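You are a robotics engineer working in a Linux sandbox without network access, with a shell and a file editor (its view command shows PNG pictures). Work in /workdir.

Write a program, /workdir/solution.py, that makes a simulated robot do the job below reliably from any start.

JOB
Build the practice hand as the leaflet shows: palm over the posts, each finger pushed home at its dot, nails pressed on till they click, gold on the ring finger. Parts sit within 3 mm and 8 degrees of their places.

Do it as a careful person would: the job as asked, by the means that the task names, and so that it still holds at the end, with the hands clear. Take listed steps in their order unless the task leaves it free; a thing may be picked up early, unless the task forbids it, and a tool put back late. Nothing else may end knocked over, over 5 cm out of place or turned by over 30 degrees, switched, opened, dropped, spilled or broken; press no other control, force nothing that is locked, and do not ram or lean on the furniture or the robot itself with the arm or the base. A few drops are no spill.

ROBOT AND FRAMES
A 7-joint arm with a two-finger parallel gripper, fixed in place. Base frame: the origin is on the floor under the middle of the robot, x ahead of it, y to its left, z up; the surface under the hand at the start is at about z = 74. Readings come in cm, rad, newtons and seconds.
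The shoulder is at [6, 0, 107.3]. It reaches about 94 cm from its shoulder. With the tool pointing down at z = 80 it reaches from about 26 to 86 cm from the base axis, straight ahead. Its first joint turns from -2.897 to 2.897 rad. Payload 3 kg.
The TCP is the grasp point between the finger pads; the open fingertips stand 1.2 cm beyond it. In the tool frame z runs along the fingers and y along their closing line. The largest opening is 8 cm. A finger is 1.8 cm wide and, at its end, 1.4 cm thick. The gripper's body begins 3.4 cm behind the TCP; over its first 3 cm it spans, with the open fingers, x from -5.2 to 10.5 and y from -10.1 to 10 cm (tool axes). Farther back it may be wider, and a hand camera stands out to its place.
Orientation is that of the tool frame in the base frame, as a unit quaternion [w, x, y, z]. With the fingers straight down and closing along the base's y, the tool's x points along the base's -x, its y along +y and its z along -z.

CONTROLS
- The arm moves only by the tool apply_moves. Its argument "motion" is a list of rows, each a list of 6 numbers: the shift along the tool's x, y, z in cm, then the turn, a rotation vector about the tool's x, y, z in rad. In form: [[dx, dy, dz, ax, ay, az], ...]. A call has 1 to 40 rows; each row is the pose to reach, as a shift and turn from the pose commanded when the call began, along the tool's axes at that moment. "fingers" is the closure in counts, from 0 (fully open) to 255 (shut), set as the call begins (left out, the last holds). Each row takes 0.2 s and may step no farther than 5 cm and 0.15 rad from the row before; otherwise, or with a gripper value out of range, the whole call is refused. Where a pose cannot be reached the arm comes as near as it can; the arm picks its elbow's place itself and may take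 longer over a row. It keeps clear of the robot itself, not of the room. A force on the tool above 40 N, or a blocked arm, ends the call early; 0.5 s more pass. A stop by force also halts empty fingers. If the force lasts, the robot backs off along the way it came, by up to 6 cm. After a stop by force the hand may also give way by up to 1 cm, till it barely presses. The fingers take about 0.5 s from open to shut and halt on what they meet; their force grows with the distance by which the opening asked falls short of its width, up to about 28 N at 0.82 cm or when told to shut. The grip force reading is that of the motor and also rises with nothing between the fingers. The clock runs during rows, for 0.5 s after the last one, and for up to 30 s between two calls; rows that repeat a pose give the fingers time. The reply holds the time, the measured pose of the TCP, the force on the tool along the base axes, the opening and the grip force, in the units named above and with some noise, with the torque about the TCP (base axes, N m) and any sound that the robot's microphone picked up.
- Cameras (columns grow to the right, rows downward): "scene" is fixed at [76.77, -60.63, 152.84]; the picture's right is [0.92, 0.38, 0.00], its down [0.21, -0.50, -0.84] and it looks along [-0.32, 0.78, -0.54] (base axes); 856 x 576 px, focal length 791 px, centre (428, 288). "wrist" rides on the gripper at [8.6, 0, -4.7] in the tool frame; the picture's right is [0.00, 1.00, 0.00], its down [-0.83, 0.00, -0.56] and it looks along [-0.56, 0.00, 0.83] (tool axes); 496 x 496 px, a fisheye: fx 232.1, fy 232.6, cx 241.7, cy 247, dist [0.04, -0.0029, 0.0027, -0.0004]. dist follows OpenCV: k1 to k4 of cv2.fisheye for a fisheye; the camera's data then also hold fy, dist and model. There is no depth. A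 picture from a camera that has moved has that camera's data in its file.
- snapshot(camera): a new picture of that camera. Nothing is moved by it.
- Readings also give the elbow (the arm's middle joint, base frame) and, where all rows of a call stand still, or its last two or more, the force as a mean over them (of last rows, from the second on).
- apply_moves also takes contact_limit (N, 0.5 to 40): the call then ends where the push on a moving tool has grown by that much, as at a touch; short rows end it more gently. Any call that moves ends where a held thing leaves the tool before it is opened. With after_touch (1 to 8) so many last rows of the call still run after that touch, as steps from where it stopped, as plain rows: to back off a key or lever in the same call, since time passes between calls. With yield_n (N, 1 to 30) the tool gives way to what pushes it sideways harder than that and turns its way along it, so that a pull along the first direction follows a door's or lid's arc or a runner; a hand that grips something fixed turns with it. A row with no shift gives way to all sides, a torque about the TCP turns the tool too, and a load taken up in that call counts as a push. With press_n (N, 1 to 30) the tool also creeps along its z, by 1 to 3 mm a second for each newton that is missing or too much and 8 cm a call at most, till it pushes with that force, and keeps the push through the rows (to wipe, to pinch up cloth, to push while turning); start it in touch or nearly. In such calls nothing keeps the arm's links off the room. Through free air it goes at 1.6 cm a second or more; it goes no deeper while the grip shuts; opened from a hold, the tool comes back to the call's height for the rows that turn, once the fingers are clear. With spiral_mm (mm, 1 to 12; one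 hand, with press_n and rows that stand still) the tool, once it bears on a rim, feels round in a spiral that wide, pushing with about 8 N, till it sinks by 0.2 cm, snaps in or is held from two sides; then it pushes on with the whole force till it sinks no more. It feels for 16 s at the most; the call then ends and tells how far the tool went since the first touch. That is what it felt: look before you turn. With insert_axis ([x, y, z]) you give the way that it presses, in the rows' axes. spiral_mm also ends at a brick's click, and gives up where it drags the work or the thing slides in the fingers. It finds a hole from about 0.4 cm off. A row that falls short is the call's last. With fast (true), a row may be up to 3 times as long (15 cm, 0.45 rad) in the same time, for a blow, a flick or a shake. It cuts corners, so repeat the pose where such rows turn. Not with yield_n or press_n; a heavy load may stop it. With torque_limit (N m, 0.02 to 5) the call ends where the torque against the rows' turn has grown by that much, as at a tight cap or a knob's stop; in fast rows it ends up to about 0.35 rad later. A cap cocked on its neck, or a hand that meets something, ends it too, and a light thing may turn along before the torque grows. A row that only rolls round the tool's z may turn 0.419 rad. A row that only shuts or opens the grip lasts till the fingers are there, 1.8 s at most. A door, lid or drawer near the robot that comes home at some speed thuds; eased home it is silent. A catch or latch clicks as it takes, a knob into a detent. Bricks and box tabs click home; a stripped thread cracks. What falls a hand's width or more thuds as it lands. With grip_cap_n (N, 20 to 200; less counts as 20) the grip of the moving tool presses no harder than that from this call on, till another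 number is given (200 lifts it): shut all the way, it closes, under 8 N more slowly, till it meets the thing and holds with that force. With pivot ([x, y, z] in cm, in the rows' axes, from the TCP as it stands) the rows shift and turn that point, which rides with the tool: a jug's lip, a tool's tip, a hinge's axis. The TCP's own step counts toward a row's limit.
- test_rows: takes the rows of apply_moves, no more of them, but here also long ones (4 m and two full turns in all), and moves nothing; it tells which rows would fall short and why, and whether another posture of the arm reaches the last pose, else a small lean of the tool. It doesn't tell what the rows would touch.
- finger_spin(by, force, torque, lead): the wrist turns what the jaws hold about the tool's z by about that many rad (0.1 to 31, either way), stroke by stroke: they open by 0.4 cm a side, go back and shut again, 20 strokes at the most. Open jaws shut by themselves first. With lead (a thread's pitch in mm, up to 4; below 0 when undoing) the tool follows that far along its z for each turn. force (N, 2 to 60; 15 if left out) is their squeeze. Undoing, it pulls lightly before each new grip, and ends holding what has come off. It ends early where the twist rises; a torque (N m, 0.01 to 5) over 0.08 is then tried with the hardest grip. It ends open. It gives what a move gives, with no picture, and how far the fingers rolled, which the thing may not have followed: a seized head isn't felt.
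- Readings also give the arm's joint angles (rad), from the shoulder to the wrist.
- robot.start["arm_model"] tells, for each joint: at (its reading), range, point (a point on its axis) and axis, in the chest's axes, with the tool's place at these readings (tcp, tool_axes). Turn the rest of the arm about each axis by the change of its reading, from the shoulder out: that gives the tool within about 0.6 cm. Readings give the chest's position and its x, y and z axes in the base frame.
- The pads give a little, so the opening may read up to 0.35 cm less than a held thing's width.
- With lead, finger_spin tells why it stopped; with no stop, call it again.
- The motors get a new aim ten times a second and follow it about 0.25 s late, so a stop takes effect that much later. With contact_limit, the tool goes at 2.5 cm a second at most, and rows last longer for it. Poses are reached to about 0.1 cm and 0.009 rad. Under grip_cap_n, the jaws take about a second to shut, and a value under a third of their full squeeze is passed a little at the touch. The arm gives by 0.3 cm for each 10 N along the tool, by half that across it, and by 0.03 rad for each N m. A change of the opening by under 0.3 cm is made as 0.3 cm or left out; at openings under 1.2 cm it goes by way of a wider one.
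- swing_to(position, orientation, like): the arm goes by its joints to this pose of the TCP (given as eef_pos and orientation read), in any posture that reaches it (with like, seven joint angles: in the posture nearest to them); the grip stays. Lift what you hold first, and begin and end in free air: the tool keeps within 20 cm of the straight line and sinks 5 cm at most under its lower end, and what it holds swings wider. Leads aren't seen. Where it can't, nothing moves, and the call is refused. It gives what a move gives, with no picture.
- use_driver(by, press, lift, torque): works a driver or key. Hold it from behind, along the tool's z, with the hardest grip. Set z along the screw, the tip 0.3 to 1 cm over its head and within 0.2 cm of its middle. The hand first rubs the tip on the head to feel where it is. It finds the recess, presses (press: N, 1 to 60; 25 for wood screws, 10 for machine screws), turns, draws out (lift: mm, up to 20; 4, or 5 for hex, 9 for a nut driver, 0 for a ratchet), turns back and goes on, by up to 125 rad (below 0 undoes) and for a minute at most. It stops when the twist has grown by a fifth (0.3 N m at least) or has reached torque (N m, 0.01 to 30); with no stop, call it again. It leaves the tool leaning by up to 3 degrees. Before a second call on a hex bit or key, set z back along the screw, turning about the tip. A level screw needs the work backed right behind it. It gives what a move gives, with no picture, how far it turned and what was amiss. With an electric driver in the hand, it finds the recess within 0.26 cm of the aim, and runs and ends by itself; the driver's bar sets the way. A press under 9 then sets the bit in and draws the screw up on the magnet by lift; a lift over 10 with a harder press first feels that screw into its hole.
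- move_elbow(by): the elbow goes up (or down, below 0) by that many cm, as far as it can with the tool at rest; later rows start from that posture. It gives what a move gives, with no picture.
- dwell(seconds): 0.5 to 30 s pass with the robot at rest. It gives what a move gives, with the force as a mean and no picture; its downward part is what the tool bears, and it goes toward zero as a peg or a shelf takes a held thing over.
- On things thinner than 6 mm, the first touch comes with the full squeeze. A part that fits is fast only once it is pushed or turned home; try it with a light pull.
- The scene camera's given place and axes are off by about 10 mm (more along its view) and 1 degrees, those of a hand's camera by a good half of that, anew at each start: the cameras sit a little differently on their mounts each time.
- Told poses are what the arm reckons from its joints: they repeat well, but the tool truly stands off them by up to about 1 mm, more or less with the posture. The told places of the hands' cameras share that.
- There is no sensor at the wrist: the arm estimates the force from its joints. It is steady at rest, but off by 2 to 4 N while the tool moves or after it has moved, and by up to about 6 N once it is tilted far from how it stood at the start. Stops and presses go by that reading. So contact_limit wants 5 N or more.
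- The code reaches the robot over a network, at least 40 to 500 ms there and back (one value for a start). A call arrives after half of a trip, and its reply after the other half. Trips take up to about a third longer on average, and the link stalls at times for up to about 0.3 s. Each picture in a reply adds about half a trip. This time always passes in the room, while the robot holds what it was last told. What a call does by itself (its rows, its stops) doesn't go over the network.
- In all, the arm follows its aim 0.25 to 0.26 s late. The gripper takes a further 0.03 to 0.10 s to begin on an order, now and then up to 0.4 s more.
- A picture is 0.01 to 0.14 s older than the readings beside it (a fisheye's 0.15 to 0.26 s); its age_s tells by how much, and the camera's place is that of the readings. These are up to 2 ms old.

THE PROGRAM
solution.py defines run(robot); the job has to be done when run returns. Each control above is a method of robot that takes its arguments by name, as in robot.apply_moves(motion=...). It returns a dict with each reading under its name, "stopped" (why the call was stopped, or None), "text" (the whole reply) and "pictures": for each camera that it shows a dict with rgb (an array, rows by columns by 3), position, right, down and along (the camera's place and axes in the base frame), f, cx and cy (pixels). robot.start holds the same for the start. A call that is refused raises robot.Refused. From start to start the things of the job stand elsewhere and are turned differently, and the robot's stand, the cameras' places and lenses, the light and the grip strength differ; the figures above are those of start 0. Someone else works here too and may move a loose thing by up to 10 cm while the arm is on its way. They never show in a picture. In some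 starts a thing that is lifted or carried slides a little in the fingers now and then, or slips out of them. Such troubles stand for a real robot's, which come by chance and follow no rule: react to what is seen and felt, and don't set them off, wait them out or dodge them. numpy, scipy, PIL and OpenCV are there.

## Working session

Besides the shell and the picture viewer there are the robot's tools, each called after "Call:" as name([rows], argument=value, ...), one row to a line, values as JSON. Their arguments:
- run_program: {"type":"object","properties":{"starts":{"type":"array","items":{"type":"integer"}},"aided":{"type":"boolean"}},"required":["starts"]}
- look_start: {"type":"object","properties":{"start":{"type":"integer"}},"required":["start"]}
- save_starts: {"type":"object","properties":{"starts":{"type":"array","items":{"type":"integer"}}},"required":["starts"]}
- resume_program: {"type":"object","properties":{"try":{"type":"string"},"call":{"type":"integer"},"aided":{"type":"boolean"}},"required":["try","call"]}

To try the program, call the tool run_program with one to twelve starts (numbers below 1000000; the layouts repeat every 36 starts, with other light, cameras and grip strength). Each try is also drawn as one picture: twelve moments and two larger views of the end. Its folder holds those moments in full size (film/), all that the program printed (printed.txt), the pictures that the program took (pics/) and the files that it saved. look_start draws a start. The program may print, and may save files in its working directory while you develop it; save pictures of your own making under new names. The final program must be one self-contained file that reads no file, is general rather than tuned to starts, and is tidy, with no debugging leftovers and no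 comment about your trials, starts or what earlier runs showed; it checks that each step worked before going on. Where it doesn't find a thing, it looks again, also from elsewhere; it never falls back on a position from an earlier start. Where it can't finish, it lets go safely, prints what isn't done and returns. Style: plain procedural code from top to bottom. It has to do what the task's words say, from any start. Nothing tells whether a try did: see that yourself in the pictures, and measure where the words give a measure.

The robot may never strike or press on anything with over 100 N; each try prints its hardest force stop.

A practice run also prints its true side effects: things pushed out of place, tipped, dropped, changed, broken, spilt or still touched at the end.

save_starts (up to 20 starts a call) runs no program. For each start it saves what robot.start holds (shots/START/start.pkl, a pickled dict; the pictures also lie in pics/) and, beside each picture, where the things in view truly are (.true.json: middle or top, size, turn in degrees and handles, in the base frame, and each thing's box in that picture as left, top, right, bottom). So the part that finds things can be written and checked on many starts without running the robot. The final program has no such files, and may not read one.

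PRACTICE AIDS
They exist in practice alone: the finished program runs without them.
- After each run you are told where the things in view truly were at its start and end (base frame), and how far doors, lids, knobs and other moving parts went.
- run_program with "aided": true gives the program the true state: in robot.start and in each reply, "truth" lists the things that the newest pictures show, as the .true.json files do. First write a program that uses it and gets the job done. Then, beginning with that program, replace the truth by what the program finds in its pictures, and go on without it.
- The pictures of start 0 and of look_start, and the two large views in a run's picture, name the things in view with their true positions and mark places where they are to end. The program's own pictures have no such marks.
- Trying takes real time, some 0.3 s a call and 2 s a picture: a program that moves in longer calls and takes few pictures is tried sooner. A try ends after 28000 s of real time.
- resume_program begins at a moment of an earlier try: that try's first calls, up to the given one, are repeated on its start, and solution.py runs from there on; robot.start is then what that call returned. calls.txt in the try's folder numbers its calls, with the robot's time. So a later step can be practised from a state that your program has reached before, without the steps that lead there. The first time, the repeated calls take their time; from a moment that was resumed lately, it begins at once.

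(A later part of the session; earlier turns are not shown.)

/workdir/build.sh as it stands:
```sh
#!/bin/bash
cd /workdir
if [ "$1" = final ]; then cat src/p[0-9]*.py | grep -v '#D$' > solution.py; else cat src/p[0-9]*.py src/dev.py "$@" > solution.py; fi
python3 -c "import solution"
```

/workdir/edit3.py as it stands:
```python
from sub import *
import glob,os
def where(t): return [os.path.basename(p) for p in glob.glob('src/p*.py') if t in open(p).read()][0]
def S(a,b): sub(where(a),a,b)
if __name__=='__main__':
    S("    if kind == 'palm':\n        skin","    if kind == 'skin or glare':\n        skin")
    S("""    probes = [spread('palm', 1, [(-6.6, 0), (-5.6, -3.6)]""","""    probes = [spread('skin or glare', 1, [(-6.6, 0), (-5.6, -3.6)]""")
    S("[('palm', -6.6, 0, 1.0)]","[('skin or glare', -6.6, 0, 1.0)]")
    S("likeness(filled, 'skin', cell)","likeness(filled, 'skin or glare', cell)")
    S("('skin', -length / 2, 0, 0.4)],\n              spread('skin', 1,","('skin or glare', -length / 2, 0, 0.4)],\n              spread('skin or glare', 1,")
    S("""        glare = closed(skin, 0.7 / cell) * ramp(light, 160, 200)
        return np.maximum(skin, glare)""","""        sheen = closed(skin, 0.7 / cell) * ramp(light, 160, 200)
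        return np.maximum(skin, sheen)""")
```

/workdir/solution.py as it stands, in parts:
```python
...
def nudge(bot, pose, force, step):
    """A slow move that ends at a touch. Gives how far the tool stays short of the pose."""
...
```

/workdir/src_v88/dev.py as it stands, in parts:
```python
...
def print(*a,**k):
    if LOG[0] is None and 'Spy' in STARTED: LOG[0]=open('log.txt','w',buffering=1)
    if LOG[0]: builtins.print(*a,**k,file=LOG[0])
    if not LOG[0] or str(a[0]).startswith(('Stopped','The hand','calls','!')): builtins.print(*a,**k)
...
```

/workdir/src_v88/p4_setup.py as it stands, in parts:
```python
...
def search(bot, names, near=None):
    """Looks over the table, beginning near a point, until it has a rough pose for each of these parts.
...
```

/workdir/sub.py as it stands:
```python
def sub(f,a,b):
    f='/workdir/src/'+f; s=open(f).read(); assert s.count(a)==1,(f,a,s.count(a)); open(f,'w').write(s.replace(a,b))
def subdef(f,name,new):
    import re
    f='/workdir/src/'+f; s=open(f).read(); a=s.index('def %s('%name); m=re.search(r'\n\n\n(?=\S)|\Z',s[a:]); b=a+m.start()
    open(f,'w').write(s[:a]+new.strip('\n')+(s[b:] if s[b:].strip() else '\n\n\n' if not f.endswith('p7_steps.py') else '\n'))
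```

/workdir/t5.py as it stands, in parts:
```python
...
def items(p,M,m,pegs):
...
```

Call:
run_program(starts=[192,193,194,195,196,197,198,199,200,201,202,203], aided=true)

```text
start 192: the program ran to its end; ended at 1035 s after 581 calls; force stops 0; side effects: none; picture: runs/089_start192/film.png
truly, at the start (base frame, cm): practice stand middle [46.3, 44.5, 76.2], turned -46.0 degrees; practice palm middle [67.0, 29.3, 75.9], turned -39.0 degrees; practice ring finger middle [24.2, 78.5, 75.4], turned -46.0 degrees; practice thumb middle [27.2, 75.0, 75.4], turned -53.0 degrees; practice middle finger middle [29.9, 71.9, 75.4], turned -49.0 degrees; practice little finger middle [32.6, 68.8, 75.4], turned -44.0 degrees; practice index finger middle [35.3, 62.8, 75.4], turned 98.0 degrees; practice nail middle [69.9, 17.1, 76.0], turned -39.0 degrees; practice nail middle [72.2, 19.9, 76.0], turned -39.0 degrees; practice nail middle [74.4, 22.7, 76.0], turned -39.0 degrees; practice nail middle [76.7, 25.5, 76.0], turned -39.0 degrees; practice nail middle [78.9, 28.3, 76.0], turned -39.0 degrees; palm board middle [69.1, 27.6, 75.0], turned -39.0 degrees
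truly, at the end (base frame, cm): practice stand middle [46.3, 44.5, 76.2], turned -46.0 degrees; practice palm middle [48.8, 46.8, 76.7], turned -45.0 degrees; practice ring finger middle [39.7, 42.0, 76.1], turned -53.0 degrees; practice thumb middle [50.8, 39.9, 76.1], turned 13.0 degrees; practice middle finger middle [41.5, 39.2, 76.1], turned -38.0 degrees; practice little finger middle [39.2, 45.3, 76.1], turned -68.0 degrees; practice index finger middle [44.6, 38.1, 76.1], turned -23.0 degrees; practice nail middle [51.3, 37.6, 76.6], turned 13.0 degrees; practice nail middle [43.3, 35.2, 76.6], turned -24.0 degrees; practice nail middle [39.2, 36.2, 76.6], turned -37.0 degrees; practice nail middle [36.9, 39.9, 76.6], turned -53.0 degrees; practice nail middle [36.7, 44.3, 76.6], turned -68.0 degrees; practice hand leaflet middle [66.5, 64.6, 87.3], turned -47.0 degrees; palm board middle [69.1, 27.6, 75.0], turned -39.0 degrees; finger board middle [29.9, 71.9, 74.3], turned -49.0 degrees
The hand is built.
calls 581 pics 146 sim 1034.3 real 986

start 193: the program ran to its end; ended at 1043 s after 571 calls; force stops 0; side effects: none; picture: runs/089_start193/film.png
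truly, at the start (base frame, cm): practice stand middle [30.1, 51.3, 76.2], turned -45.0 degrees; practice palm middle [47.4, 36.2, 75.9], turned 107.0 degrees; practice ring finger middle [4.4, 79.7, 75.4], turned -49.0 degrees; practice thumb middle [7.2, 76.1, 75.4], turned -56.0 degrees; practice middle finger middle [9.8, 72.9, 75.4], turned -52.0 degrees; practice little finger middle [12.4, 69.7, 75.4], turned -47.0 degrees; practice index finger middle [21.4, 66.2, 75.1], turned -51.0 degrees; practice nail middle [48.5, 20.9, 76.0], turned -48.0 degrees; practice nail middle [51.2, 23.3, 76.0], turned -48.0 degrees; practice nail middle [53.9, 25.7, 76.0], turned -48.0 degrees; practice nail middle [56.6, 28.1, 76.0], turned -48.0 degrees; practice nail middle [59.3, 30.5, 76.0], turned -48.0 degrees; palm board middle [49.5, 31.4, 75.0], turned -48.0 degrees
truly, at the end (base frame, cm): practice stand middle [30.1, 51.3, 76.2], turned -45.0 degrees; practice palm middle [32.5, 53.6, 76.7], turned -45.0 degrees; practice ring finger middle [23.5, 48.8, 76.1], turned -53.0 degrees; practice thumb middle [34.6, 46.7, 76.1], turned 14.0 degrees; practice middle finger middle [25.4, 46.0, 76.1], turned -37.0 degrees; practice little finger middle [22.9, 52.1, 76.1], turned -67.0 degrees; practice index finger middle [28.5, 44.9, 76.1], turned -22.0 degrees; practice nail middle [35.2, 44.4, 76.6], turned 14.0 degrees; practice nail middle [27.3, 41.9, 76.6], turned -23.0 degrees; practice nail middle [23.1, 42.9, 76.6], turned -38.0 degrees; practice nail middle [20.7, 46.7, 76.6], turned -54.0 degrees; practice nail middle [20.4, 51.0, 76.6], turned -67.0 degrees; practice hand leaflet middle [49.5, 69.3, 87.3], turned -47.0 degrees; finger board middle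 [10.0, 72.7, 74.3], turned -52.0 degrees; palm board middle [49.4, 31.5, 75.0], turned -48.0 degrees
The hand is built.
calls 571 pics 144 sim 1042.9 real 982

start 194: the program ran to its end; ended at 1032 s after 581 calls; force stops 1, the hardest at 40 N; side effects: none; picture: runs/089_start194/film.png
truly, at the start (base frame, cm): practice stand middle [40.6, 47.9, 76.2], turned -41.0 degrees; practice palm middle [64.1, 34.8, 75.9], turned 136.0 degrees; practice ring finger middle [14.1, 74.1, 75.4], turned -47.0 degrees; practice thumb middle [17.0, 70.6, 75.4], turned -54.0 degrees; practice middle finger middle [19.7, 67.4, 75.4], turned -50.0 degrees; practice little finger middle [22.3, 64.2, 75.4], turned -45.0 degrees; practice index finger middle [28.8, 62.9, 75.4], turned 129.0 degrees; practice nail middle [64.0, 17.6, 76.0], turned -40.0 degrees; practice nail middle [66.3, 20.3, 76.0], turned -40.0 degrees; practice nail middle [68.7, 23.1, 76.0], turned -40.0 degrees; practice nail middle [71.0, 25.8, 76.0], turned -40.0 degrees; practice nail middle [73.3, 28.6, 76.0], turned -40.0 degrees; finger board middle [19.7, 67.3, 74.3], turned -50.0 degrees
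truly, at the end (base frame, cm): practice stand middle [40.6, 47.9, 76.2], turned -41.0 degrees; practice palm middle [42.9, 50.4, 76.7], turned -42.0 degrees; practice ring finger middle [34.2, 45.0, 76.1], turned -49.0 degrees; practice thumb middle [45.5, 43.7, 76.1], turned 19.0 degrees; practice middle finger middle [36.2, 42.3, 76.1], turned -33.0 degrees; practice little finger middle [33.4, 48.4, 76.1], turned -64.0 degrees; practice index finger middle [39.4, 41.4, 76.1], turned -18.0 degrees; practice nail middle [46.2, 41.5, 76.6], turned 19.0 degrees; practice nail middle [38.4, 38.4, 76.6], turned -18.0 degrees; practice nail middle [34.2, 39.1, 76.6], turned -31.0 degrees; practice nail middle [31.5, 42.7, 76.6], turned -48.0 degrees; practice nail middle [31.0, 47.2, 76.6], turned -65.0 degrees; practice hand leaflet middle [60.5, 66.1, 87.3], turned -44.0 degrees; finger board middle [19.7, 67.3, 74.3], turned -50.0 degrees; palm board middle [63.6, 28.2, 75.0], turned -40.0 degrees
The hand is built.
calls 581 pics 143 sim 1032.2 real 978

start 195: the program ran to its end; ended at 1160 s after 671 calls; force stops 0; side effects: none; picture: runs/089_start195/film.png
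truly, at the start (base frame, cm): practice stand middle [39.7, 43.3, 76.2], turned -40.0 degrees; practice palm middle [59.6, 26.5, 75.9], turned -47.0 degrees; practice ring finger middle [12.9, 76.8, 75.4], turned -67.0 degrees; practice thumb middle [14.5, 72.5, 75.4], turned -74.0 degrees; practice middle finger middle [15.9, 68.5, 75.4], turned -70.0 degrees; practice little finger middle [17.3, 64.7, 75.4], turned -65.0 degrees; practice index finger middle [29.2, 57.7, 74.8], turned 131.0 degrees; practice nail middle [60.7, 14.0, 76.0], turned -47.0 degrees; practice nail middle [63.4, 16.4, 76.0], turned -47.0 degrees; practice nail middle [66.0, 18.9, 76.0], turned -47.0 degrees; practice nail middle [68.6, 21.4, 76.0], turned -47.0 degrees; practice nail middle [71.2, 23.8, 76.0], turned -47.0 degrees; palm board middle [61.5, 24.5, 75.0], turned -47.0 degrees
truly, at the end (base frame, cm): practice stand middle [39.7, 43.4, 76.2], turned -40.0 degrees; practice palm middle [42.0, 46.0, 76.7], turned -40.0 degrees; practice ring finger middle [33.4, 40.4, 76.1], turned -48.0 degrees; practice thumb middle [44.6, 39.3, 76.1], turned 18.0 degrees; practice middle finger middle [35.4, 37.8, 76.1], turned -33.0 degrees; practice little finger middle [32.5, 43.7, 76.1], turned -62.0 degrees; practice index finger middle [38.6, 36.9, 76.1], turned -17.0 degrees; practice nail middle [45.3, 37.0, 76.6], turned 18.0 degrees; practice nail middle [37.6, 33.8, 76.6], turned -22.0 degrees; practice nail middle [33.3, 34.5, 76.6], turned -34.0 degrees; practice nail middle [30.7, 38.1, 76.6], turned -52.0 degrees; practice nail middle [30.1, 42.4, 76.6], turned -66.0 degrees; practice hand leaflet middle [57.6, 63.4, 87.3], turned -45.0 degrees; palm board middle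 [61.5, 24.5, 75.0], turned -47.0 degrees; finger board middle [15.9, 68.5, 74.3], turned -70.0 degrees
The hand is built.
calls 671 pics 171 sim 1159.5 real 1061

start 196: the program ran to its end; ended at 1308 s after 630 calls; force stops 0; side effects: none; picture: runs/089_start196/film.png
truly, at the start (base frame, cm): practice stand middle [52.3, 52.8, 76.2], turned -46.0 degrees; practice palm middle [69.3, 32.8, 75.9], turned -24.0 degrees; practice ring finger middle [26.8, 79.9, 75.4], turned -50.0 degrees; practice thumb middle [29.5, 76.3, 75.4], turned -57.0 degrees; practice middle finger middle [32.1, 73.0, 75.4], turned -53.0 degrees; practice little finger middle [34.5, 69.7, 75.4], turned -48.0 degrees; practice index finger middle [41.2, 69.0, 75.4], turned 120.0 degrees; practice nail middle [75.3, 21.7, 76.0], turned -24.0 degrees; practice nail middle [76.7, 25.0, 76.0], turned -24.0 degrees; practice nail middle [78.2, 28.3, 76.0], turned -24.0 degrees; practice nail middle [79.6, 31.6, 76.0], turned -24.0 degrees; practice nail middle [81.1, 34.9, 76.0], turned -24.0 degrees; palm board middle [71.8, 31.7, 75.0], turned -24.0 degrees
truly, at the end (base frame, cm): practice stand middle [52.4, 52.8, 76.2], turned -47.0 degrees; practice palm middle [54.8, 55.1, 76.7], turned -47.0 degrees; practice ring finger middle [45.6, 50.5, 76.1], turned -54.0 degrees; practice thumb middle [56.7, 48.1, 76.1], turned 13.0 degrees; practice middle finger middle [47.4, 47.6, 76.1], turned -39.0 degrees; practice little finger middle [45.1, 53.8, 76.1], turned -70.0 degrees; practice index finger middle [50.5, 46.4, 76.1], turned -23.0 degrees; practice nail middle [57.2, 45.8, 76.6], turned 11.0 degrees; practice nail middle [49.2, 43.4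, 76.6], turned -25.0 degrees; practice nail middle [44.9, 44.6, 76.6], turned -40.0 degrees; practice nail middle [42.8, 48.5, 76.6], turned -54.0 degrees; practice nail middle [42.6, 52.9, 76.6], turned -69.0 degrees; practice hand leaflet middle [74.7, 73.9, 87.3], turned -39.0 degrees; finger board middle [32.0, 72.9, 74.3], turned -53.0 degrees; palm board middle [71.8, 31.7, 75.0], turned -24.0 degrees
The hand is built.
calls 630 pics 161 sim 1307.3 real 1160

start 197: the program ran to its end; ended at 1080 s after 595 calls; force stops 0; side effects: none; picture: runs/089_start197/film.png
truly, at the start (base frame, cm): practice stand middle [38.6, 43.6, 76.2], turned -39.0 degrees; practice palm middle [55.2, 23.3, 75.9], turned -35.0 degrees; practice ring finger middle [8.6, 71.0, 75.4], turned -61.0 degrees; practice thumb middle [10.5, 66.9, 75.4], turned -68.0 degrees; practice middle finger middle [12.4, 63.1, 75.4], turned -64.0 degrees; practice little finger middle [14.1, 59.4, 75.4], turned -59.0 degrees; practice index finger middle [20.1, 54.9, 75.4], turned -46.0 degrees; practice nail middle [58.8, 11.2, 76.0], turned -35.0 degrees; practice nail middle [60.9, 14.1, 76.0], turned -35.0 degrees; practice nail middle [63.0, 17.1, 76.0], turned -35.0 degrees; practice nail middle [65.0, 20.0, 76.0], turned -35.0 degrees; practice nail middle [67.1, 23.0, 76.0], turned -35.0 degrees; palm board middle [57.4, 21.7, 75.0], turned -35.0 degrees
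truly, at the end (base frame, cm): practice stand middle [38.6, 43.6, 76.2], turned -39.0 degrees; practice palm middle [40.8, 46.2, 76.7], turned -39.0 degrees; practice ring finger middle [32.3, 40.4, 76.1], turned -47.0 degrees; practice thumb middle [43.7, 39.6, 76.1], turned 21.0 degrees; practice middle finger middle [34.4, 37.8, 76.1], turned -31.0 degrees; practice little finger middle [31.4, 43.7, 76.1], turned -62.0 degrees; practice index finger middle [37.6, 37.0, 76.1], turned -16.0 degrees; practice nail middle [44.5, 37.3, 76.6], turned 21.0 degrees; practice nail middle [36.7, 33.9, 76.6], turned -16.0 degrees; practice nail middle [32.5, 34.5, 76.6], turned -32.0 degrees; practice nail middle [29.8, 38.0, 76.6], turned -46.0 degrees; practice nail middle [29.0, 42.5, 76.6], turned -63.0 degrees; practice hand leaflet middle [56.8, 63.4, 87.3], turned -43.0 degrees; palm board middle [57.4, 21.7, 75.0], turned -35.0 degrees; finger board middle [12.3, 63.1, 74.3], turned -64.0 degrees
The hand is built.
calls 595 pics 148 sim 1079.9 real 1025

start 198: the program ran to its end; ended at 1149 s after 647 calls; force stops 0; side effects: none; picture: runs/089_start198/film.png
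truly, at the start (base frame, cm): practice stand middle [45.5, 52.7, 76.2], turned -50.0 degrees; practice palm middle [68.2, 36.9, 75.9], turned -49.0 degrees; practice ring finger middle [21.0, 80.7, 75.4], turned -42.0 degrees; practice thumb middle [24.3, 77.4, 75.4], turned -49.0 degrees; practice middle finger middle [27.3, 74.5, 75.4], turned -45.0 degrees; practice little finger middle [30.2, 71.6, 75.4], turned -40.0 degrees; practice index finger middle [33.5, 68.4, 75.4], turned -47.0 degrees; practice nail middle [68.9, 24.4, 76.0], turned -49.0 degrees; practice nail middle [71.6, 26.7, 76.0], turned -49.0 degrees; practice nail middle [74.3, 29.1, 76.0], turned -49.0 degrees; practice nail middle [77.0, 31.5, 76.0], turned -49.0 degrees; practice nail middle [79.7, 33.8, 76.0], turned -49.0 degrees
truly, at the end (base frame, cm): practice stand middle [45.5, 52.7, 76.2], turned -50.0 degrees; practice palm middle [48.1, 54.9, 76.7], turned -50.0 degrees; practice ring finger middle [38.5, 50.7, 76.1], turned -58.0 degrees; practice thumb middle [49.6, 47.8, 76.1], turned 8.0 degrees; practice middle finger middle [40.3, 47.8, 76.1], turned -42.0 degrees; practice little finger middle [38.4, 54.1, 76.1], turned -71.0 degrees; practice index finger middle [43.2, 46.5, 76.1], turned -27.0 degrees; practice nail middle [49.9, 45.5, 76.6], turned 6.0 degrees; practice nail middle [41.7, 43.6, 76.6], turned -29.0 degrees; practice nail middle [37.7, 44.9, 76.6], turned -43.0 degrees; practice nail middle [35.6, 48.9, 76.6], turned -57.0 degrees; practice nail middle [35.8, 53.3, 76.6], turned -73.0 degrees; practice hand leaflet middle [67.1, 70.6, 87.3], turned -45.0 degrees; finger board middle [27.3, 74.5, 74.3], turned -45.0 degrees; palm board middle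 [70.0, 34.9, 75.0], turned -49.0 degrees
The hand is built.
calls 647 pics 160 sim 1149.1 real 1062

start 199: the program ran to its end; ended at 1109 s after 635 calls; force stops 0; side effects: none; picture: runs/089_start199/film.png
truly, at the start (base frame, cm): practice stand middle [45.5, 48.1, 76.2], turned -44.0 degrees; practice palm middle [61.0, 30.9, 75.9], turned -49.0 degrees; practice ring finger middle [20.0, 78.6, 75.4], turned -38.0 degrees; practice thumb middle [23.4, 75.6, 75.4], turned -45.0 degrees; practice middle finger middle [26.6, 72.9, 75.4], turned -41.0 degrees; practice little finger middle [29.7, 70.2, 75.4], turned -36.0 degrees; practice index finger middle [34.9, 67.7, 75.4], turned 145.0 degrees; practice nail middle [61.6, 18.3, 76.0], turned -49.0 degrees; practice nail middle [64.3, 20.7, 76.0], turned -49.0 degrees; practice nail middle [67.0, 23.0, 76.0], turned -49.0 degrees; practice nail middle [69.8, 25.4, 76.0], turned -49.0 degrees; practice nail middle [72.5, 27.7, 76.0], turned -49.0 degrees; palm board middle [62.8, 28.9, 75.0], turned -49.0 degrees
truly, at the end (base frame, cm): practice stand middle [45.5, 48.1, 76.2], turned -44.0 degrees; practice palm middle [47.9, 50.6, 76.7], turned -44.0 degrees; practice ring finger middle [39.0, 45.5, 76.1], turned -51.0 degrees; practice thumb middle [50.2, 43.8, 76.1], turned 16.0 degrees; practice middle finger middle [40.9, 42.8, 76.1], turned -37.0 degrees; practice little finger middle [38.4, 48.8, 76.1], turned -65.0 degrees; practice index finger middle [44.1, 41.7, 76.1], turned -21.0 degrees; practice nail middle [50.8, 41.5, 76.6], turned 14.0 degrees; practice nail middle [42.9, 38.7, 76.6], turned -24.0 degrees; practice nail middle [38.6, 39.7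, 76.6], turned -36.0 degrees; practice nail middle [36.3, 43.3, 76.6], turned -51.0 degrees; practice nail middle [35.9, 47.7, 76.6], turned -67.0 degrees; practice hand leaflet middle [58.8, 71.9, 87.3], turned -43.0 degrees; palm board middle [62.7, 28.9, 75.0], turned -49.0 degrees; finger board middle [26.6, 72.9, 74.3], turned -41.0 degrees
The hand is built.
calls 635 pics 146 sim 1108.8 real 1059

start 200: the program ran to its end; ended at 1271 s after 598 calls; force stops 0; side effects: none; picture: runs/089_start200/film.png
truly, at the start (base frame, cm): practice stand middle [34.4, 51.9, 76.2], turned -48.0 degrees; practice palm middle [51.3, 35.3, 75.9], turned -51.0 degrees; practice ring finger middle [9.9, 84.5, 75.4], turned -46.0 degrees; practice thumb middle [13.0, 81.0, 75.4], turned -53.0 degrees; practice middle finger middle [15.7, 77.9, 75.4], turned -49.0 degrees; practice little finger middle [18.4, 74.8, 75.4], turned -44.0 degrees; practice index finger middle [23.6, 70.4, 75.4], turned 166.0 degrees; practice nail middle [51.4, 22.7, 76.0], turned -51.0 degrees; practice nail middle [54.2, 24.9, 76.0], turned -51.0 degrees; practice nail middle [57.0, 27.2, 76.0], turned -51.0 degrees; practice nail middle [59.8, 29.4, 76.0], turned -51.0 degrees; practice nail middle [62.7, 31.6, 76.0], turned -51.0 degrees; palm board middle [53.0, 33.1, 75.0], turned -51.0 degrees
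truly, at the end (base frame, cm): practice stand middle [34.4, 51.9, 76.2], turned -48.0 degrees; practice palm middle [36.9, 54.1, 76.7], turned -48.0 degrees; practice ring finger middle [27.7, 49.7, 76.1], turned -55.0 degrees; practice thumb middle [38.8, 47.1, 76.1], turned 13.0 degrees; practice middle finger middle [29.4, 46.8, 76.1], turned -40.0 degrees; practice little finger middle [27.3, 53.0, 76.1], turned -70.0 degrees; practice index finger middle [32.5, 45.5, 76.1], turned -24.0 degrees; practice nail middle [39.3, 44.8, 76.6], turned 11.0 degrees; practice nail middle [31.2, 42.6, 76.6], turned -24.0 degrees; practice nail middle [27.0, 43.9, 76.6], turned -40.0 degrees; practice nail middle [24.8, 47.7, 76.6], turned -55.0 degrees; practice nail middle [24.8, 52.1, 76.6], turned -71.0 degrees; practice hand leaflet middle [54.3, 70.1, 87.3], turned -43.0 degrees; palm board middle [53.0, 33.1, 75.0], turned -51.0 degrees; finger board middle [15.7, 77.9, 74.3], turned -49.0 degrees
The hand is built.
calls 598 pics 149 sim 1269.7 real 1134

start 201: the program ran to its end; ended at 1068 s after 605 calls; force stops 0; side effects: none; picture: runs/089_start201/film.png
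truly, at the start (base frame, cm): practice stand middle [42.8, 55.6, 76.2], turned -46.0 degrees; practice palm middle [60.0, 42.0, 75.9], turned 126.0 degrees; practice ring finger middle [15.1, 82.0, 75.4], turned -31.0 degrees; practice thumb middle [19.0, 79.4, 75.4], turned -38.0 degrees; practice middle finger middle [22.4, 77.1, 75.4], turned -34.0 degrees; practice little finger middle [25.9, 74.8, 75.4], turned -29.0 degrees; practice index finger middle [31.4, 72.1, 75.4], turned 51.0 degrees; practice nail middle [62.5, 27.0, 76.0], turned -45.0 degrees; practice nail middle [65.1, 29.6, 76.0], turned -45.0 degrees; practice nail middle [67.6, 32.1, 76.0], turned -45.0 degrees; practice nail middle [70.1, 34.7, 76.0], turned -45.0 degrees; practice nail middle [72.6, 37.3, 76.0], turned -45.0 degrees
truly, at the end (base frame, cm): practice stand middle [42.8, 55.7, 76.2], turned -46.0 degrees; practice palm middle [45.3, 57.9, 76.7], turned -46.0 degrees; practice ring finger middle [36.2, 53.1, 76.1], turned -52.0 degrees; practice thumb middle [47.4, 51.0, 76.1], turned 14.0 degrees; practice middle finger middle [38.0, 50.4, 76.1], turned -38.0 degrees; practice little finger middle [35.7, 56.6, 76.1], turned -69.0 degrees; practice index finger middle [41.1, 49.3, 76.1], turned -24.0 degrees; practice nail middle [47.9, 48.6, 76.6], turned 11.0 degrees; practice nail middle [39.8, 46.3, 76.6], turned -26.0 degrees; practice nail middle [35.7, 47.4, 76.6], turned -39.0 degrees; practice nail middle [33.4, 51.0, 76.6], turned -54.0 degrees; practice nail middle [33.2, 55.6, 76.6], turned -69.0 degrees; practice hand leaflet middle [60.3, 81.4, 87.3], turned -52.0 degrees; palm board middle [62.8, 37.7, 75.0], turned -45.0 degrees; finger board middle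 [22.4, 77.1, 74.3], turned -34.0 degrees
The hand is built.
calls 605 pics 151 sim 1067.2 real 1008

start 202: the program ran to its end; ended at 1007 s after 594 calls; force stops 0; side effects: none; picture: runs/089_start202/film.png
truly, at the start (base frame, cm): practice stand middle [37.8, 44.6, 76.2], turned -46.0 degrees; practice palm middle [58.1, 29.6, 75.9], turned -51.0 degrees; practice ring finger middle [10.1, 71.0, 75.4], turned -25.0 degrees; practice thumb middle [14.1, 68.8, 75.4], turned -32.0 degrees; practice middle finger middle [17.8, 66.9, 75.4], turned -28.0 degrees; practice little finger middle [21.5, 64.9, 75.4], turned -23.0 degrees; practice index finger middle [26.6, 61.0, 75.4], turned 164.0 degrees; practice nail middle [58.3, 17.0, 76.0], turned -51.0 degrees; practice nail middle [61.1, 19.3, 76.0], turned -51.0 degrees; practice nail middle [63.9, 21.6, 76.0], turned -51.0 degrees; practice nail middle [66.7, 23.9, 76.0], turned -51.0 degrees; practice nail middle [69.5, 26.1, 76.0], turned -51.0 degrees; finger board middle [17.8, 66.9, 74.3], turned -28.0 degrees
truly, at the end (base frame, cm): practice stand middle [37.9, 44.7, 76.2], turned -46.0 degrees; practice palm middle [40.3, 47.0, 76.7], turned -46.0 degrees; practice ring finger middle [31.1, 42.3, 76.1], turned -53.0 degrees; practice thumb middle [42.3, 40.1, 76.1], turned 15.0 degrees; practice middle finger middle [33.0, 39.5, 76.1], turned -39.0 degrees; practice little finger middle [30.6, 45.7, 76.1], turned -67.0 degrees; practice index finger middle [36.1, 38.4, 76.1], turned -22.0 degrees; practice nail middle [42.8, 37.8, 76.6], turned 12.0 degrees; practice nail middle [34.8, 35.4, 76.6], turned -24.0 degrees; practice nail middle [30.6, 36.6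, 76.6], turned -39.0 degrees; practice nail middle [28.3, 40.3, 76.6], turned -55.0 degrees; practice nail middle [28.1, 44.7, 76.6], turned -70.0 degrees; practice hand leaflet middle [58.9, 68.4, 87.3], turned -47.0 degrees; palm board middle [59.8, 27.5, 75.0], turned -51.0 degrees; finger board middle [17.8, 66.9, 74.3], turned -28.0 degrees
The hand is built.
calls 594 pics 147 sim 1007.0 real 968

start 203: the program ran to its end; ended at 1111 s after 602 calls; force stops 1, the hardest at 40 N; side effects: none; picture: runs/089_start203/film.png
truly, at the start (base frame, cm): practice stand middle [33.1, 53.8, 76.2], turned -43.0 degrees; practice palm middle [49.2, 35.9, 75.9], turned 140.0 degrees; practice ring finger middle [5.9, 82.5, 75.4], turned -32.0 degrees; practice thumb middle [9.7, 79.9, 75.4], turned -39.0 degrees; practice middle finger middle [13.1, 77.5, 75.4], turned -35.0 degrees; practice little finger middle [16.4, 75.1, 75.4], turned -30.0 degrees; practice index finger middle [25.3, 73.1, 74.8], turned -34.0 degrees; practice nail middle [52.1, 22.1, 76.0], turned -43.0 degrees; practice nail middle [54.5, 24.8, 76.0], turned -43.0 degrees; practice nail middle [57.0, 27.4, 76.0], turned -43.0 degrees; practice nail middle [59.4, 30.1, 76.0], turned -43.0 degrees; practice nail middle [61.8, 32.7, 76.0], turned -43.0 degrees; palm board middle [52.0, 32.7, 75.0], turned -43.0 degrees
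truly, at the end (base frame, cm): practice stand middle [33.1, 53.9, 76.2], turned -43.0 degrees; practice palm middle [35.4, 56.3, 76.7], turned -43.0 degrees; practice ring finger middle [26.6, 51.1, 76.1], turned -50.0 degrees; practice thumb middle [37.7, 49.4, 76.1], turned 17.0 degrees; practice middle finger middle [28.5, 48.4, 76.1], turned -35.0 degrees; practice little finger middle [25.8, 54.4, 76.1], turned -65.0 degrees; practice index finger middle [31.6, 47.4, 76.1], turned -21.0 degrees; practice nail middle [38.4, 47.2, 76.6], turned 13.0 degrees; practice nail middle [30.4, 44.4, 76.6], turned -23.0 degrees; practice nail middle [26.2, 45.3, 76.6], turned -37.0 degrees; practice nail middle [23.9, 48.9, 76.6], turned -53.0 degrees; practice nail middle [23.4, 53.3, 76.6], turned -65.0 degrees; practice hand leaflet middle [47.7, 78.2, 87.3], turned -52.0 degrees; finger board middle [13.1, 77.5, 74.3], turned -35.0 degrees; palm board middle [52.0, 32.7, 75.0], turned -43.0 degrees
The hand is built.
calls 602 pics 151 sim 1110.9 real 1036
```

```bash
cd /workdir && for s in 194 203; do echo "## $s"; grep -n "^      #" runs/089_start$s/log.txt | grep -v "snap\|had grown\|was asked\|None" | cut -c1-170 | grep -v "contact_limit.*grown" | head -3; grep -n "40 N\|limit" runs/089_start$s/log.txt | grep -v contact_limit | cut -c1-170 | head; done; grep -c "Trying" runs/089_*/log.txt | tr '\n' ' ' | sed 's/runs.089_start//g; s/.log.txt//g'; python3 - <<'E'
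import glob,re,numpy as np
for f in sorted(glob.glob('/workdir/runs/089_*/log.txt')):
    v=np.array([[float(x) for x in m] for l in open(f) if l.startswith('TRUE') for m in re.findall(r'\((\S+) (\S+) (\S+) \| (\S+?)\)',l)])
    print(f[-11:-8],len(v),'%.2f %.1f'%(np.hypot(v[:,0],v[:,1]).max(),abs(v[:,3]).max()),end=' | ')
E
```

```text
## 194
326:      #436 {'fingers': 255.0} [34.2, 39.47, 77.81] F [0.5, 0.7, 2.0] w 1.28 row 1: passed its limit at 40 N (the rea 
326:      #436 {'fingers': 255.0} [34.2, 39.47, 77.81] F [0.5, 0.7, 2.0] w 1.28 row 1: passed its limit at 40 N (the rea 
## 203
59:      #87 {'contact_limit': 8} [25.01, 72.88, 75.84] F [-0.1, -0.3, 0.1] w 2.94 row 7: passed its limit at 40 N (the rea 
192:1 193:0 194:0 195:2 196:1 197:0 198:0 199:1 200:1 201:0 202:1 203:0 192 11 0.17 1.5 | 193 11 0.11 1.5 | 194 11 0.20 2.5 | 195 11 0.16 4.5 | 196 11 0.17 1.5 | 197 11 0.10 1.0 | 198 11 0.16 3.5 | 199 11 0.16 2.5 | 200 11 0.16 1.5 | 201 11 0.20 2.5 | 202 11 0.16 2.0 | 203 11 0.17 3.5 | 
```

```bash
cd /workdir && sed -n 319,334p runs/089_start194/log.txt | cut -c1-150; echo; sed -n 53,64p runs/089_start203/log.txt | cut -c1-170; grep -h Trying runs/089_*/log.txt | cut -c1-110
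```

```text
      #425 {} [34.29, 39.6, 78.18] F [-0.3, -0.4, 26.1] w 0.0 None snap
      feel [0.02 0.05 1.48] [-0.6 -0.6 23.5] [-0.11 -0.19]
   elbow [18.  8. 26.] [ 1.6  0.4 -0.6  2.4  0.6  0.4 -0.4]
   hand 0.82 0.96 (45.00 54.83 75.26 | 49.2) err (-0.03 0.12 -0.04 | 0.2)
   nail on red nail 3 0.87 0.97 (0.00 0.12 0.07 | 0.6)
   pin shows -0.0
   confirm red nail 3 0.97 (0.02 -0.02 0.00 | -0.4)
      #436 {'fingers': 255.0} [34.2, 39.47, 77.81] F [0.5, 0.7, 2.0] w 1.28 row 1: passed its limit at 40 N (the rea 
   gripped red nail 3 1.28 (0.01 0.02 -0.13 | -0.0 lean -0.2 0.0)
   elbow [18.  8. 26.] [ 1.6  0.4 -0.6  2.4  0.5  0.4 -0.5]
   hand 0.8 0.96 (45.02 54.82 75.29 | 48.5) err (-0.05 0.18 -0.01 | 0.5)
   nail on red nail 3 0.86 0.97 (0.02 -0.10 0.09 | 3.4)
   pin shows -0.0
===== the nail of the ring finger 443 805.0
   elbow [23.  8. 22.] [ 1.3  0.6 -0.5  2.   0.7  1.  -0.6]
   hand 0.74 0.88 (45.05 54.83 75.29 | 48.5) err (-0.02 0.17 -0.01 | 0.5)

   inspect index [0.96 0.84] (27.08 75.99 74.60 | 54.6)
   loose fit 0.9 (27.23 76.06 74.00 | 55.8 lean -0.0 0.2)
      refit 0.0 0.77 (27.23 76.06 74.01 | 55.8)
   inspected index  (27.23 76.06 74.01 | 55.8) err (-0.00 0.06 0.01 | -0.2)
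   plan index cost 0.0 own 0.0 turn 0 slide 0.0 (-3.84 0.00 1.55 | -0.0) [True, False]
   confirm index 0.97 (-0.06 -0.07 0.00 | 0.0)
      #87 {'contact_limit': 8} [25.01, 72.88, 75.84] F [-0.1, -0.3, 0.1] w 2.94 row 7: passed its limit at 40 N (the rea 
   gripped index 1.49 (0.04 0.05 -0.31 | 0.3 lean -0.1 -0.2)
      #92 {'contact_limit': 5} [30.63, 44.19, 77.12] F [-0.2, -2.2, 0.6] w 1.49 row 9: changed by as much as was asked;  
   set down index (0.03 -0.06 -0.07 | 0.1 lean -0.1 -0.1)
   elbow [20. -3. 26.] [ 0.8  0.4  0.2  2.4 -0.2  0.4  0. ]
   hand 0.97 0.92 (37.83 60.54 75.28 | 46.9) err (0.01 0.06 -0.02 | -0.1)
Trying again: the little finger is not where it was
Trying again: the arm did not get where it was sent (stopped in row 12: the held thing left the tool; the comm
Trying again: the middle finger is not where it was
Trying again: the middle finger is not where it was
Trying again: the arm did not get where it was sent (stopped in row 4: the held thing left the tool; the comma
Trying again: the arm did not get where it was sent (stopped in row 5: the held thing left the tool; the comma
Trying again: the index finger is not where it was
```

```bash
cd /workdir && python3 - <<'E'
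import glob,re,numpy as np
from collections import defaultdict
D=defaultdict(list)
for f in sorted(glob.glob('/workdir/runs/089_*/log.txt')+glob.glob('/workdir/runs/076_*/log.txt')+glob.glob('/workdir/runs/088_*/log.txt')):
    step=''
    for l in open(f):
        if l.startswith('====='): step=l.split()[1]
        m=re.search(r'gripped (\D+\d?) (\S+) \((\S+) (\S+) (\S+) ',l)
        if m: D[('nail' if 'nail' in m.group(1) else 'palm' if 'palm' in m.group(1) else 'finger',step)].append((float(m.group(5)),f[-11:-8]))
for k,v in D.items(): print(k,len(v),np.percentile([a for a,_ in v],[0,2,10,50,90,100]).round(2),sorted(v)[:4])
E
sed -n 49,53p runs/089_start203/log.txt | cut -c1-150; sed -n 82,89p runs/089_start203/calls.txt
```

```text
('palm', 'the') 29 [-0.04 -0.04 -0.03  0.01  0.04  0.05] [(-0.04, '191'), (-0.04, '193'), (-0.04, '197'), (-0.03, '146')]
('finger', 'laying') 142 [-0.31 -0.09 -0.04  0.    0.05  0.11] [(-0.31, '203'), (-0.18, '191'), (-0.12, '200'), (-0.08, '189')]
('finger', 'the') 60 [-0.06 -0.05 -0.03 -0.    0.03  0.1 ] [(-0.06, '153'), (-0.05, '144'), (-0.05, '146'), (-0.05, '150')]
('palm', 'squaring') 30 [-0.07 -0.06 -0.05 -0.01  0.02  0.05] [(-0.07, '155'), (-0.06, '144'), (-0.06, '197'), (-0.05, '146')]
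('nail', 'the') 193 [-0.2  -0.18 -0.07  0.    0.04  0.08] [(-0.2, '197'), (-0.19, '147'), (-0.19, '183'), (-0.18, '150')]
('finger', 'pushing') 75 [-0.07 -0.06 -0.04  0.01  0.04  0.09] [(-0.07, '197'), (-0.07, '203'), (-0.05, '183'), (-0.05, '193')]
   hand 0.66 0.97 (37.87 60.50 75.33 | 46.8) err (0.01 0.00 0.03 | -0.2)
   finger thumb 0.99 0.97 (-2.93 -0.01 0.02 | 0.2)
===== laying out the index finger 79 181.7
   elbow [27. -5. 17.] [ 0.7  0.8  0.3  1.6 -0.2  1.1 -0.7]
   inspect index [0.96 0.84] (27.08 75.99 74.60 | 54.6)
82 190.1 s apply_moves
83 190.3 s snapshot
84 194.8 s apply_moves
85 195.0 s snapshot
86 196.2 s apply_moves
87 198.2 s apply_moves
88 199.5 s apply_moves
89 204.1 s apply_moves
```

```bash
cd /workdir && PYTHONPATH=. python3 -c "
from edit3 import S
S('nudge(bot, entry, 8, 0.4)','nudge(bot, entry, 8, 0.27)')" && ./build.sh final && python3 lint.py; diff solution_077.py solution.py | cut -c1-150; cp -r src src_v90; cp solution.py solution_090.py
```

```text
unused top: set()
stand_model unused {'eye'}
lines 1828 longest 130 over 130: 0
6a7
> from itertools import chain
442c443
<         return cv2.dilate(ramp(depth, 0.2, 0.5) * likeness(filled, 'skin', cell), np.ones((3, 3)))
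---
>         return cv2.dilate(ramp(depth, 0.2, 0.5) * likeness(filled, 'skin or glare', cell), np.ones((3, 3)))
446,447c447,451
<         glare = closed(skin, 0.7 / cell) * ramp(light, 160, 200)
<         return np.maximum(skin, glare)
---
>         sheen = closed(skin, 0.7 / cell) * ramp(light, 160, 200)
>         return np.maximum(skin, sheen)
>     if kind == 'skin or glare':
>         skin = likeness(colours, 'skin', cell)
>         return np.maximum(skin, cv2.dilate(skin, np.ones((round(7 / cell),) * 2)) * ramp(light, 215, 235))
631c635
<     probes = [spread('skin', 1, [(-6.6, 0), (-5.6, -3.6)] + lattice((-8.2, -5), (-2, 0, 2)))
---
>     probes = [spread('skin or glare', 1, [(-6.6, 0), (-5.6, -3.6)] + lattice((-8.2, -5), (-2, 0, 2)))
634c638
<               [('skin', -6.6, 0, 1.0)] + [(name, *finger['knuckle'][:2], 1.0) for name, finger in FINGERS.items()]]
---
>               [('skin or glare', -6.6, 0, 1.0)] + [(name, *finger['knuckle'][:2], 1.0) for name, finger in FINGERS.items()]]
647,648c651,652
<     probes = [[(name, -DOT_INSET, 0, 1.0)], [('hole', HOLE_INSET - length, 0, 1.0), ('skin', -length / 2, 0, 0.4)],
<               spread('skin', 1, lattice(along, (-0.25, 0.25)) + [(0.4 - length, 0)])
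---
>     probes = [[(name, -DOT_INSET, 0, 1.0)], [('hole', HOLE_INSET - length, 0, 1.0), ('skin or glare', -length / 2, 0, 0.4)],
>               spread('skin or glare', 1, lattice(along, (-0.25, 0.25)) + [(0.4 - length, 0)])
826c830,833
<     """Looks over the table, beginning near a point, until it has a rough pose for each of these parts."""
---
>     """Looks over the table, beginning near a point, until it has a rough pose for each of these parts.
> 
>     Faint likenesses, as of a part that the picture's edge cuts off, get a second look at the end.
>     """
828,829c835,836
<     points = [apply(bot['stand'], (x, y, 0)) for x, y in places]
<     scores = dict.fromkeys(names, 0.3)
---
>     points = ([] if near is None else [near]) + [apply(bot['stand'], (x, y, 0)) for x, y in places]
>     scores, faint = dict.fromkeys(names, 0.3), []
832c839
<     for point in points if near is None else [near] + points:
---
>     for point in chain(points, faint):
843a851,853
>             middle = apply(pose, model_of(name)['centre'])
>             if 0 < score < 0.55 and len(faint) < 6 and all(norm(middle - other) > 5 for other in faint):
>                 faint.append(middle)
1175c1185
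<     if nudge(bot, entry, 8, 0.4) > slack or (grip.slide and nudge(bot, end, 8, 0.3) > slack):
---
>     if nudge(bot, entry, 8, 0.27) > slack or (grip.slide and nudge(bot, end, 8, 0.3) > slack):
1812c1822
<             insist(bot, steps[0][1], *steps[0][2], tries=32)
---
>             insist(bot, steps[0][1], *steps[0][2], tries=48)
```

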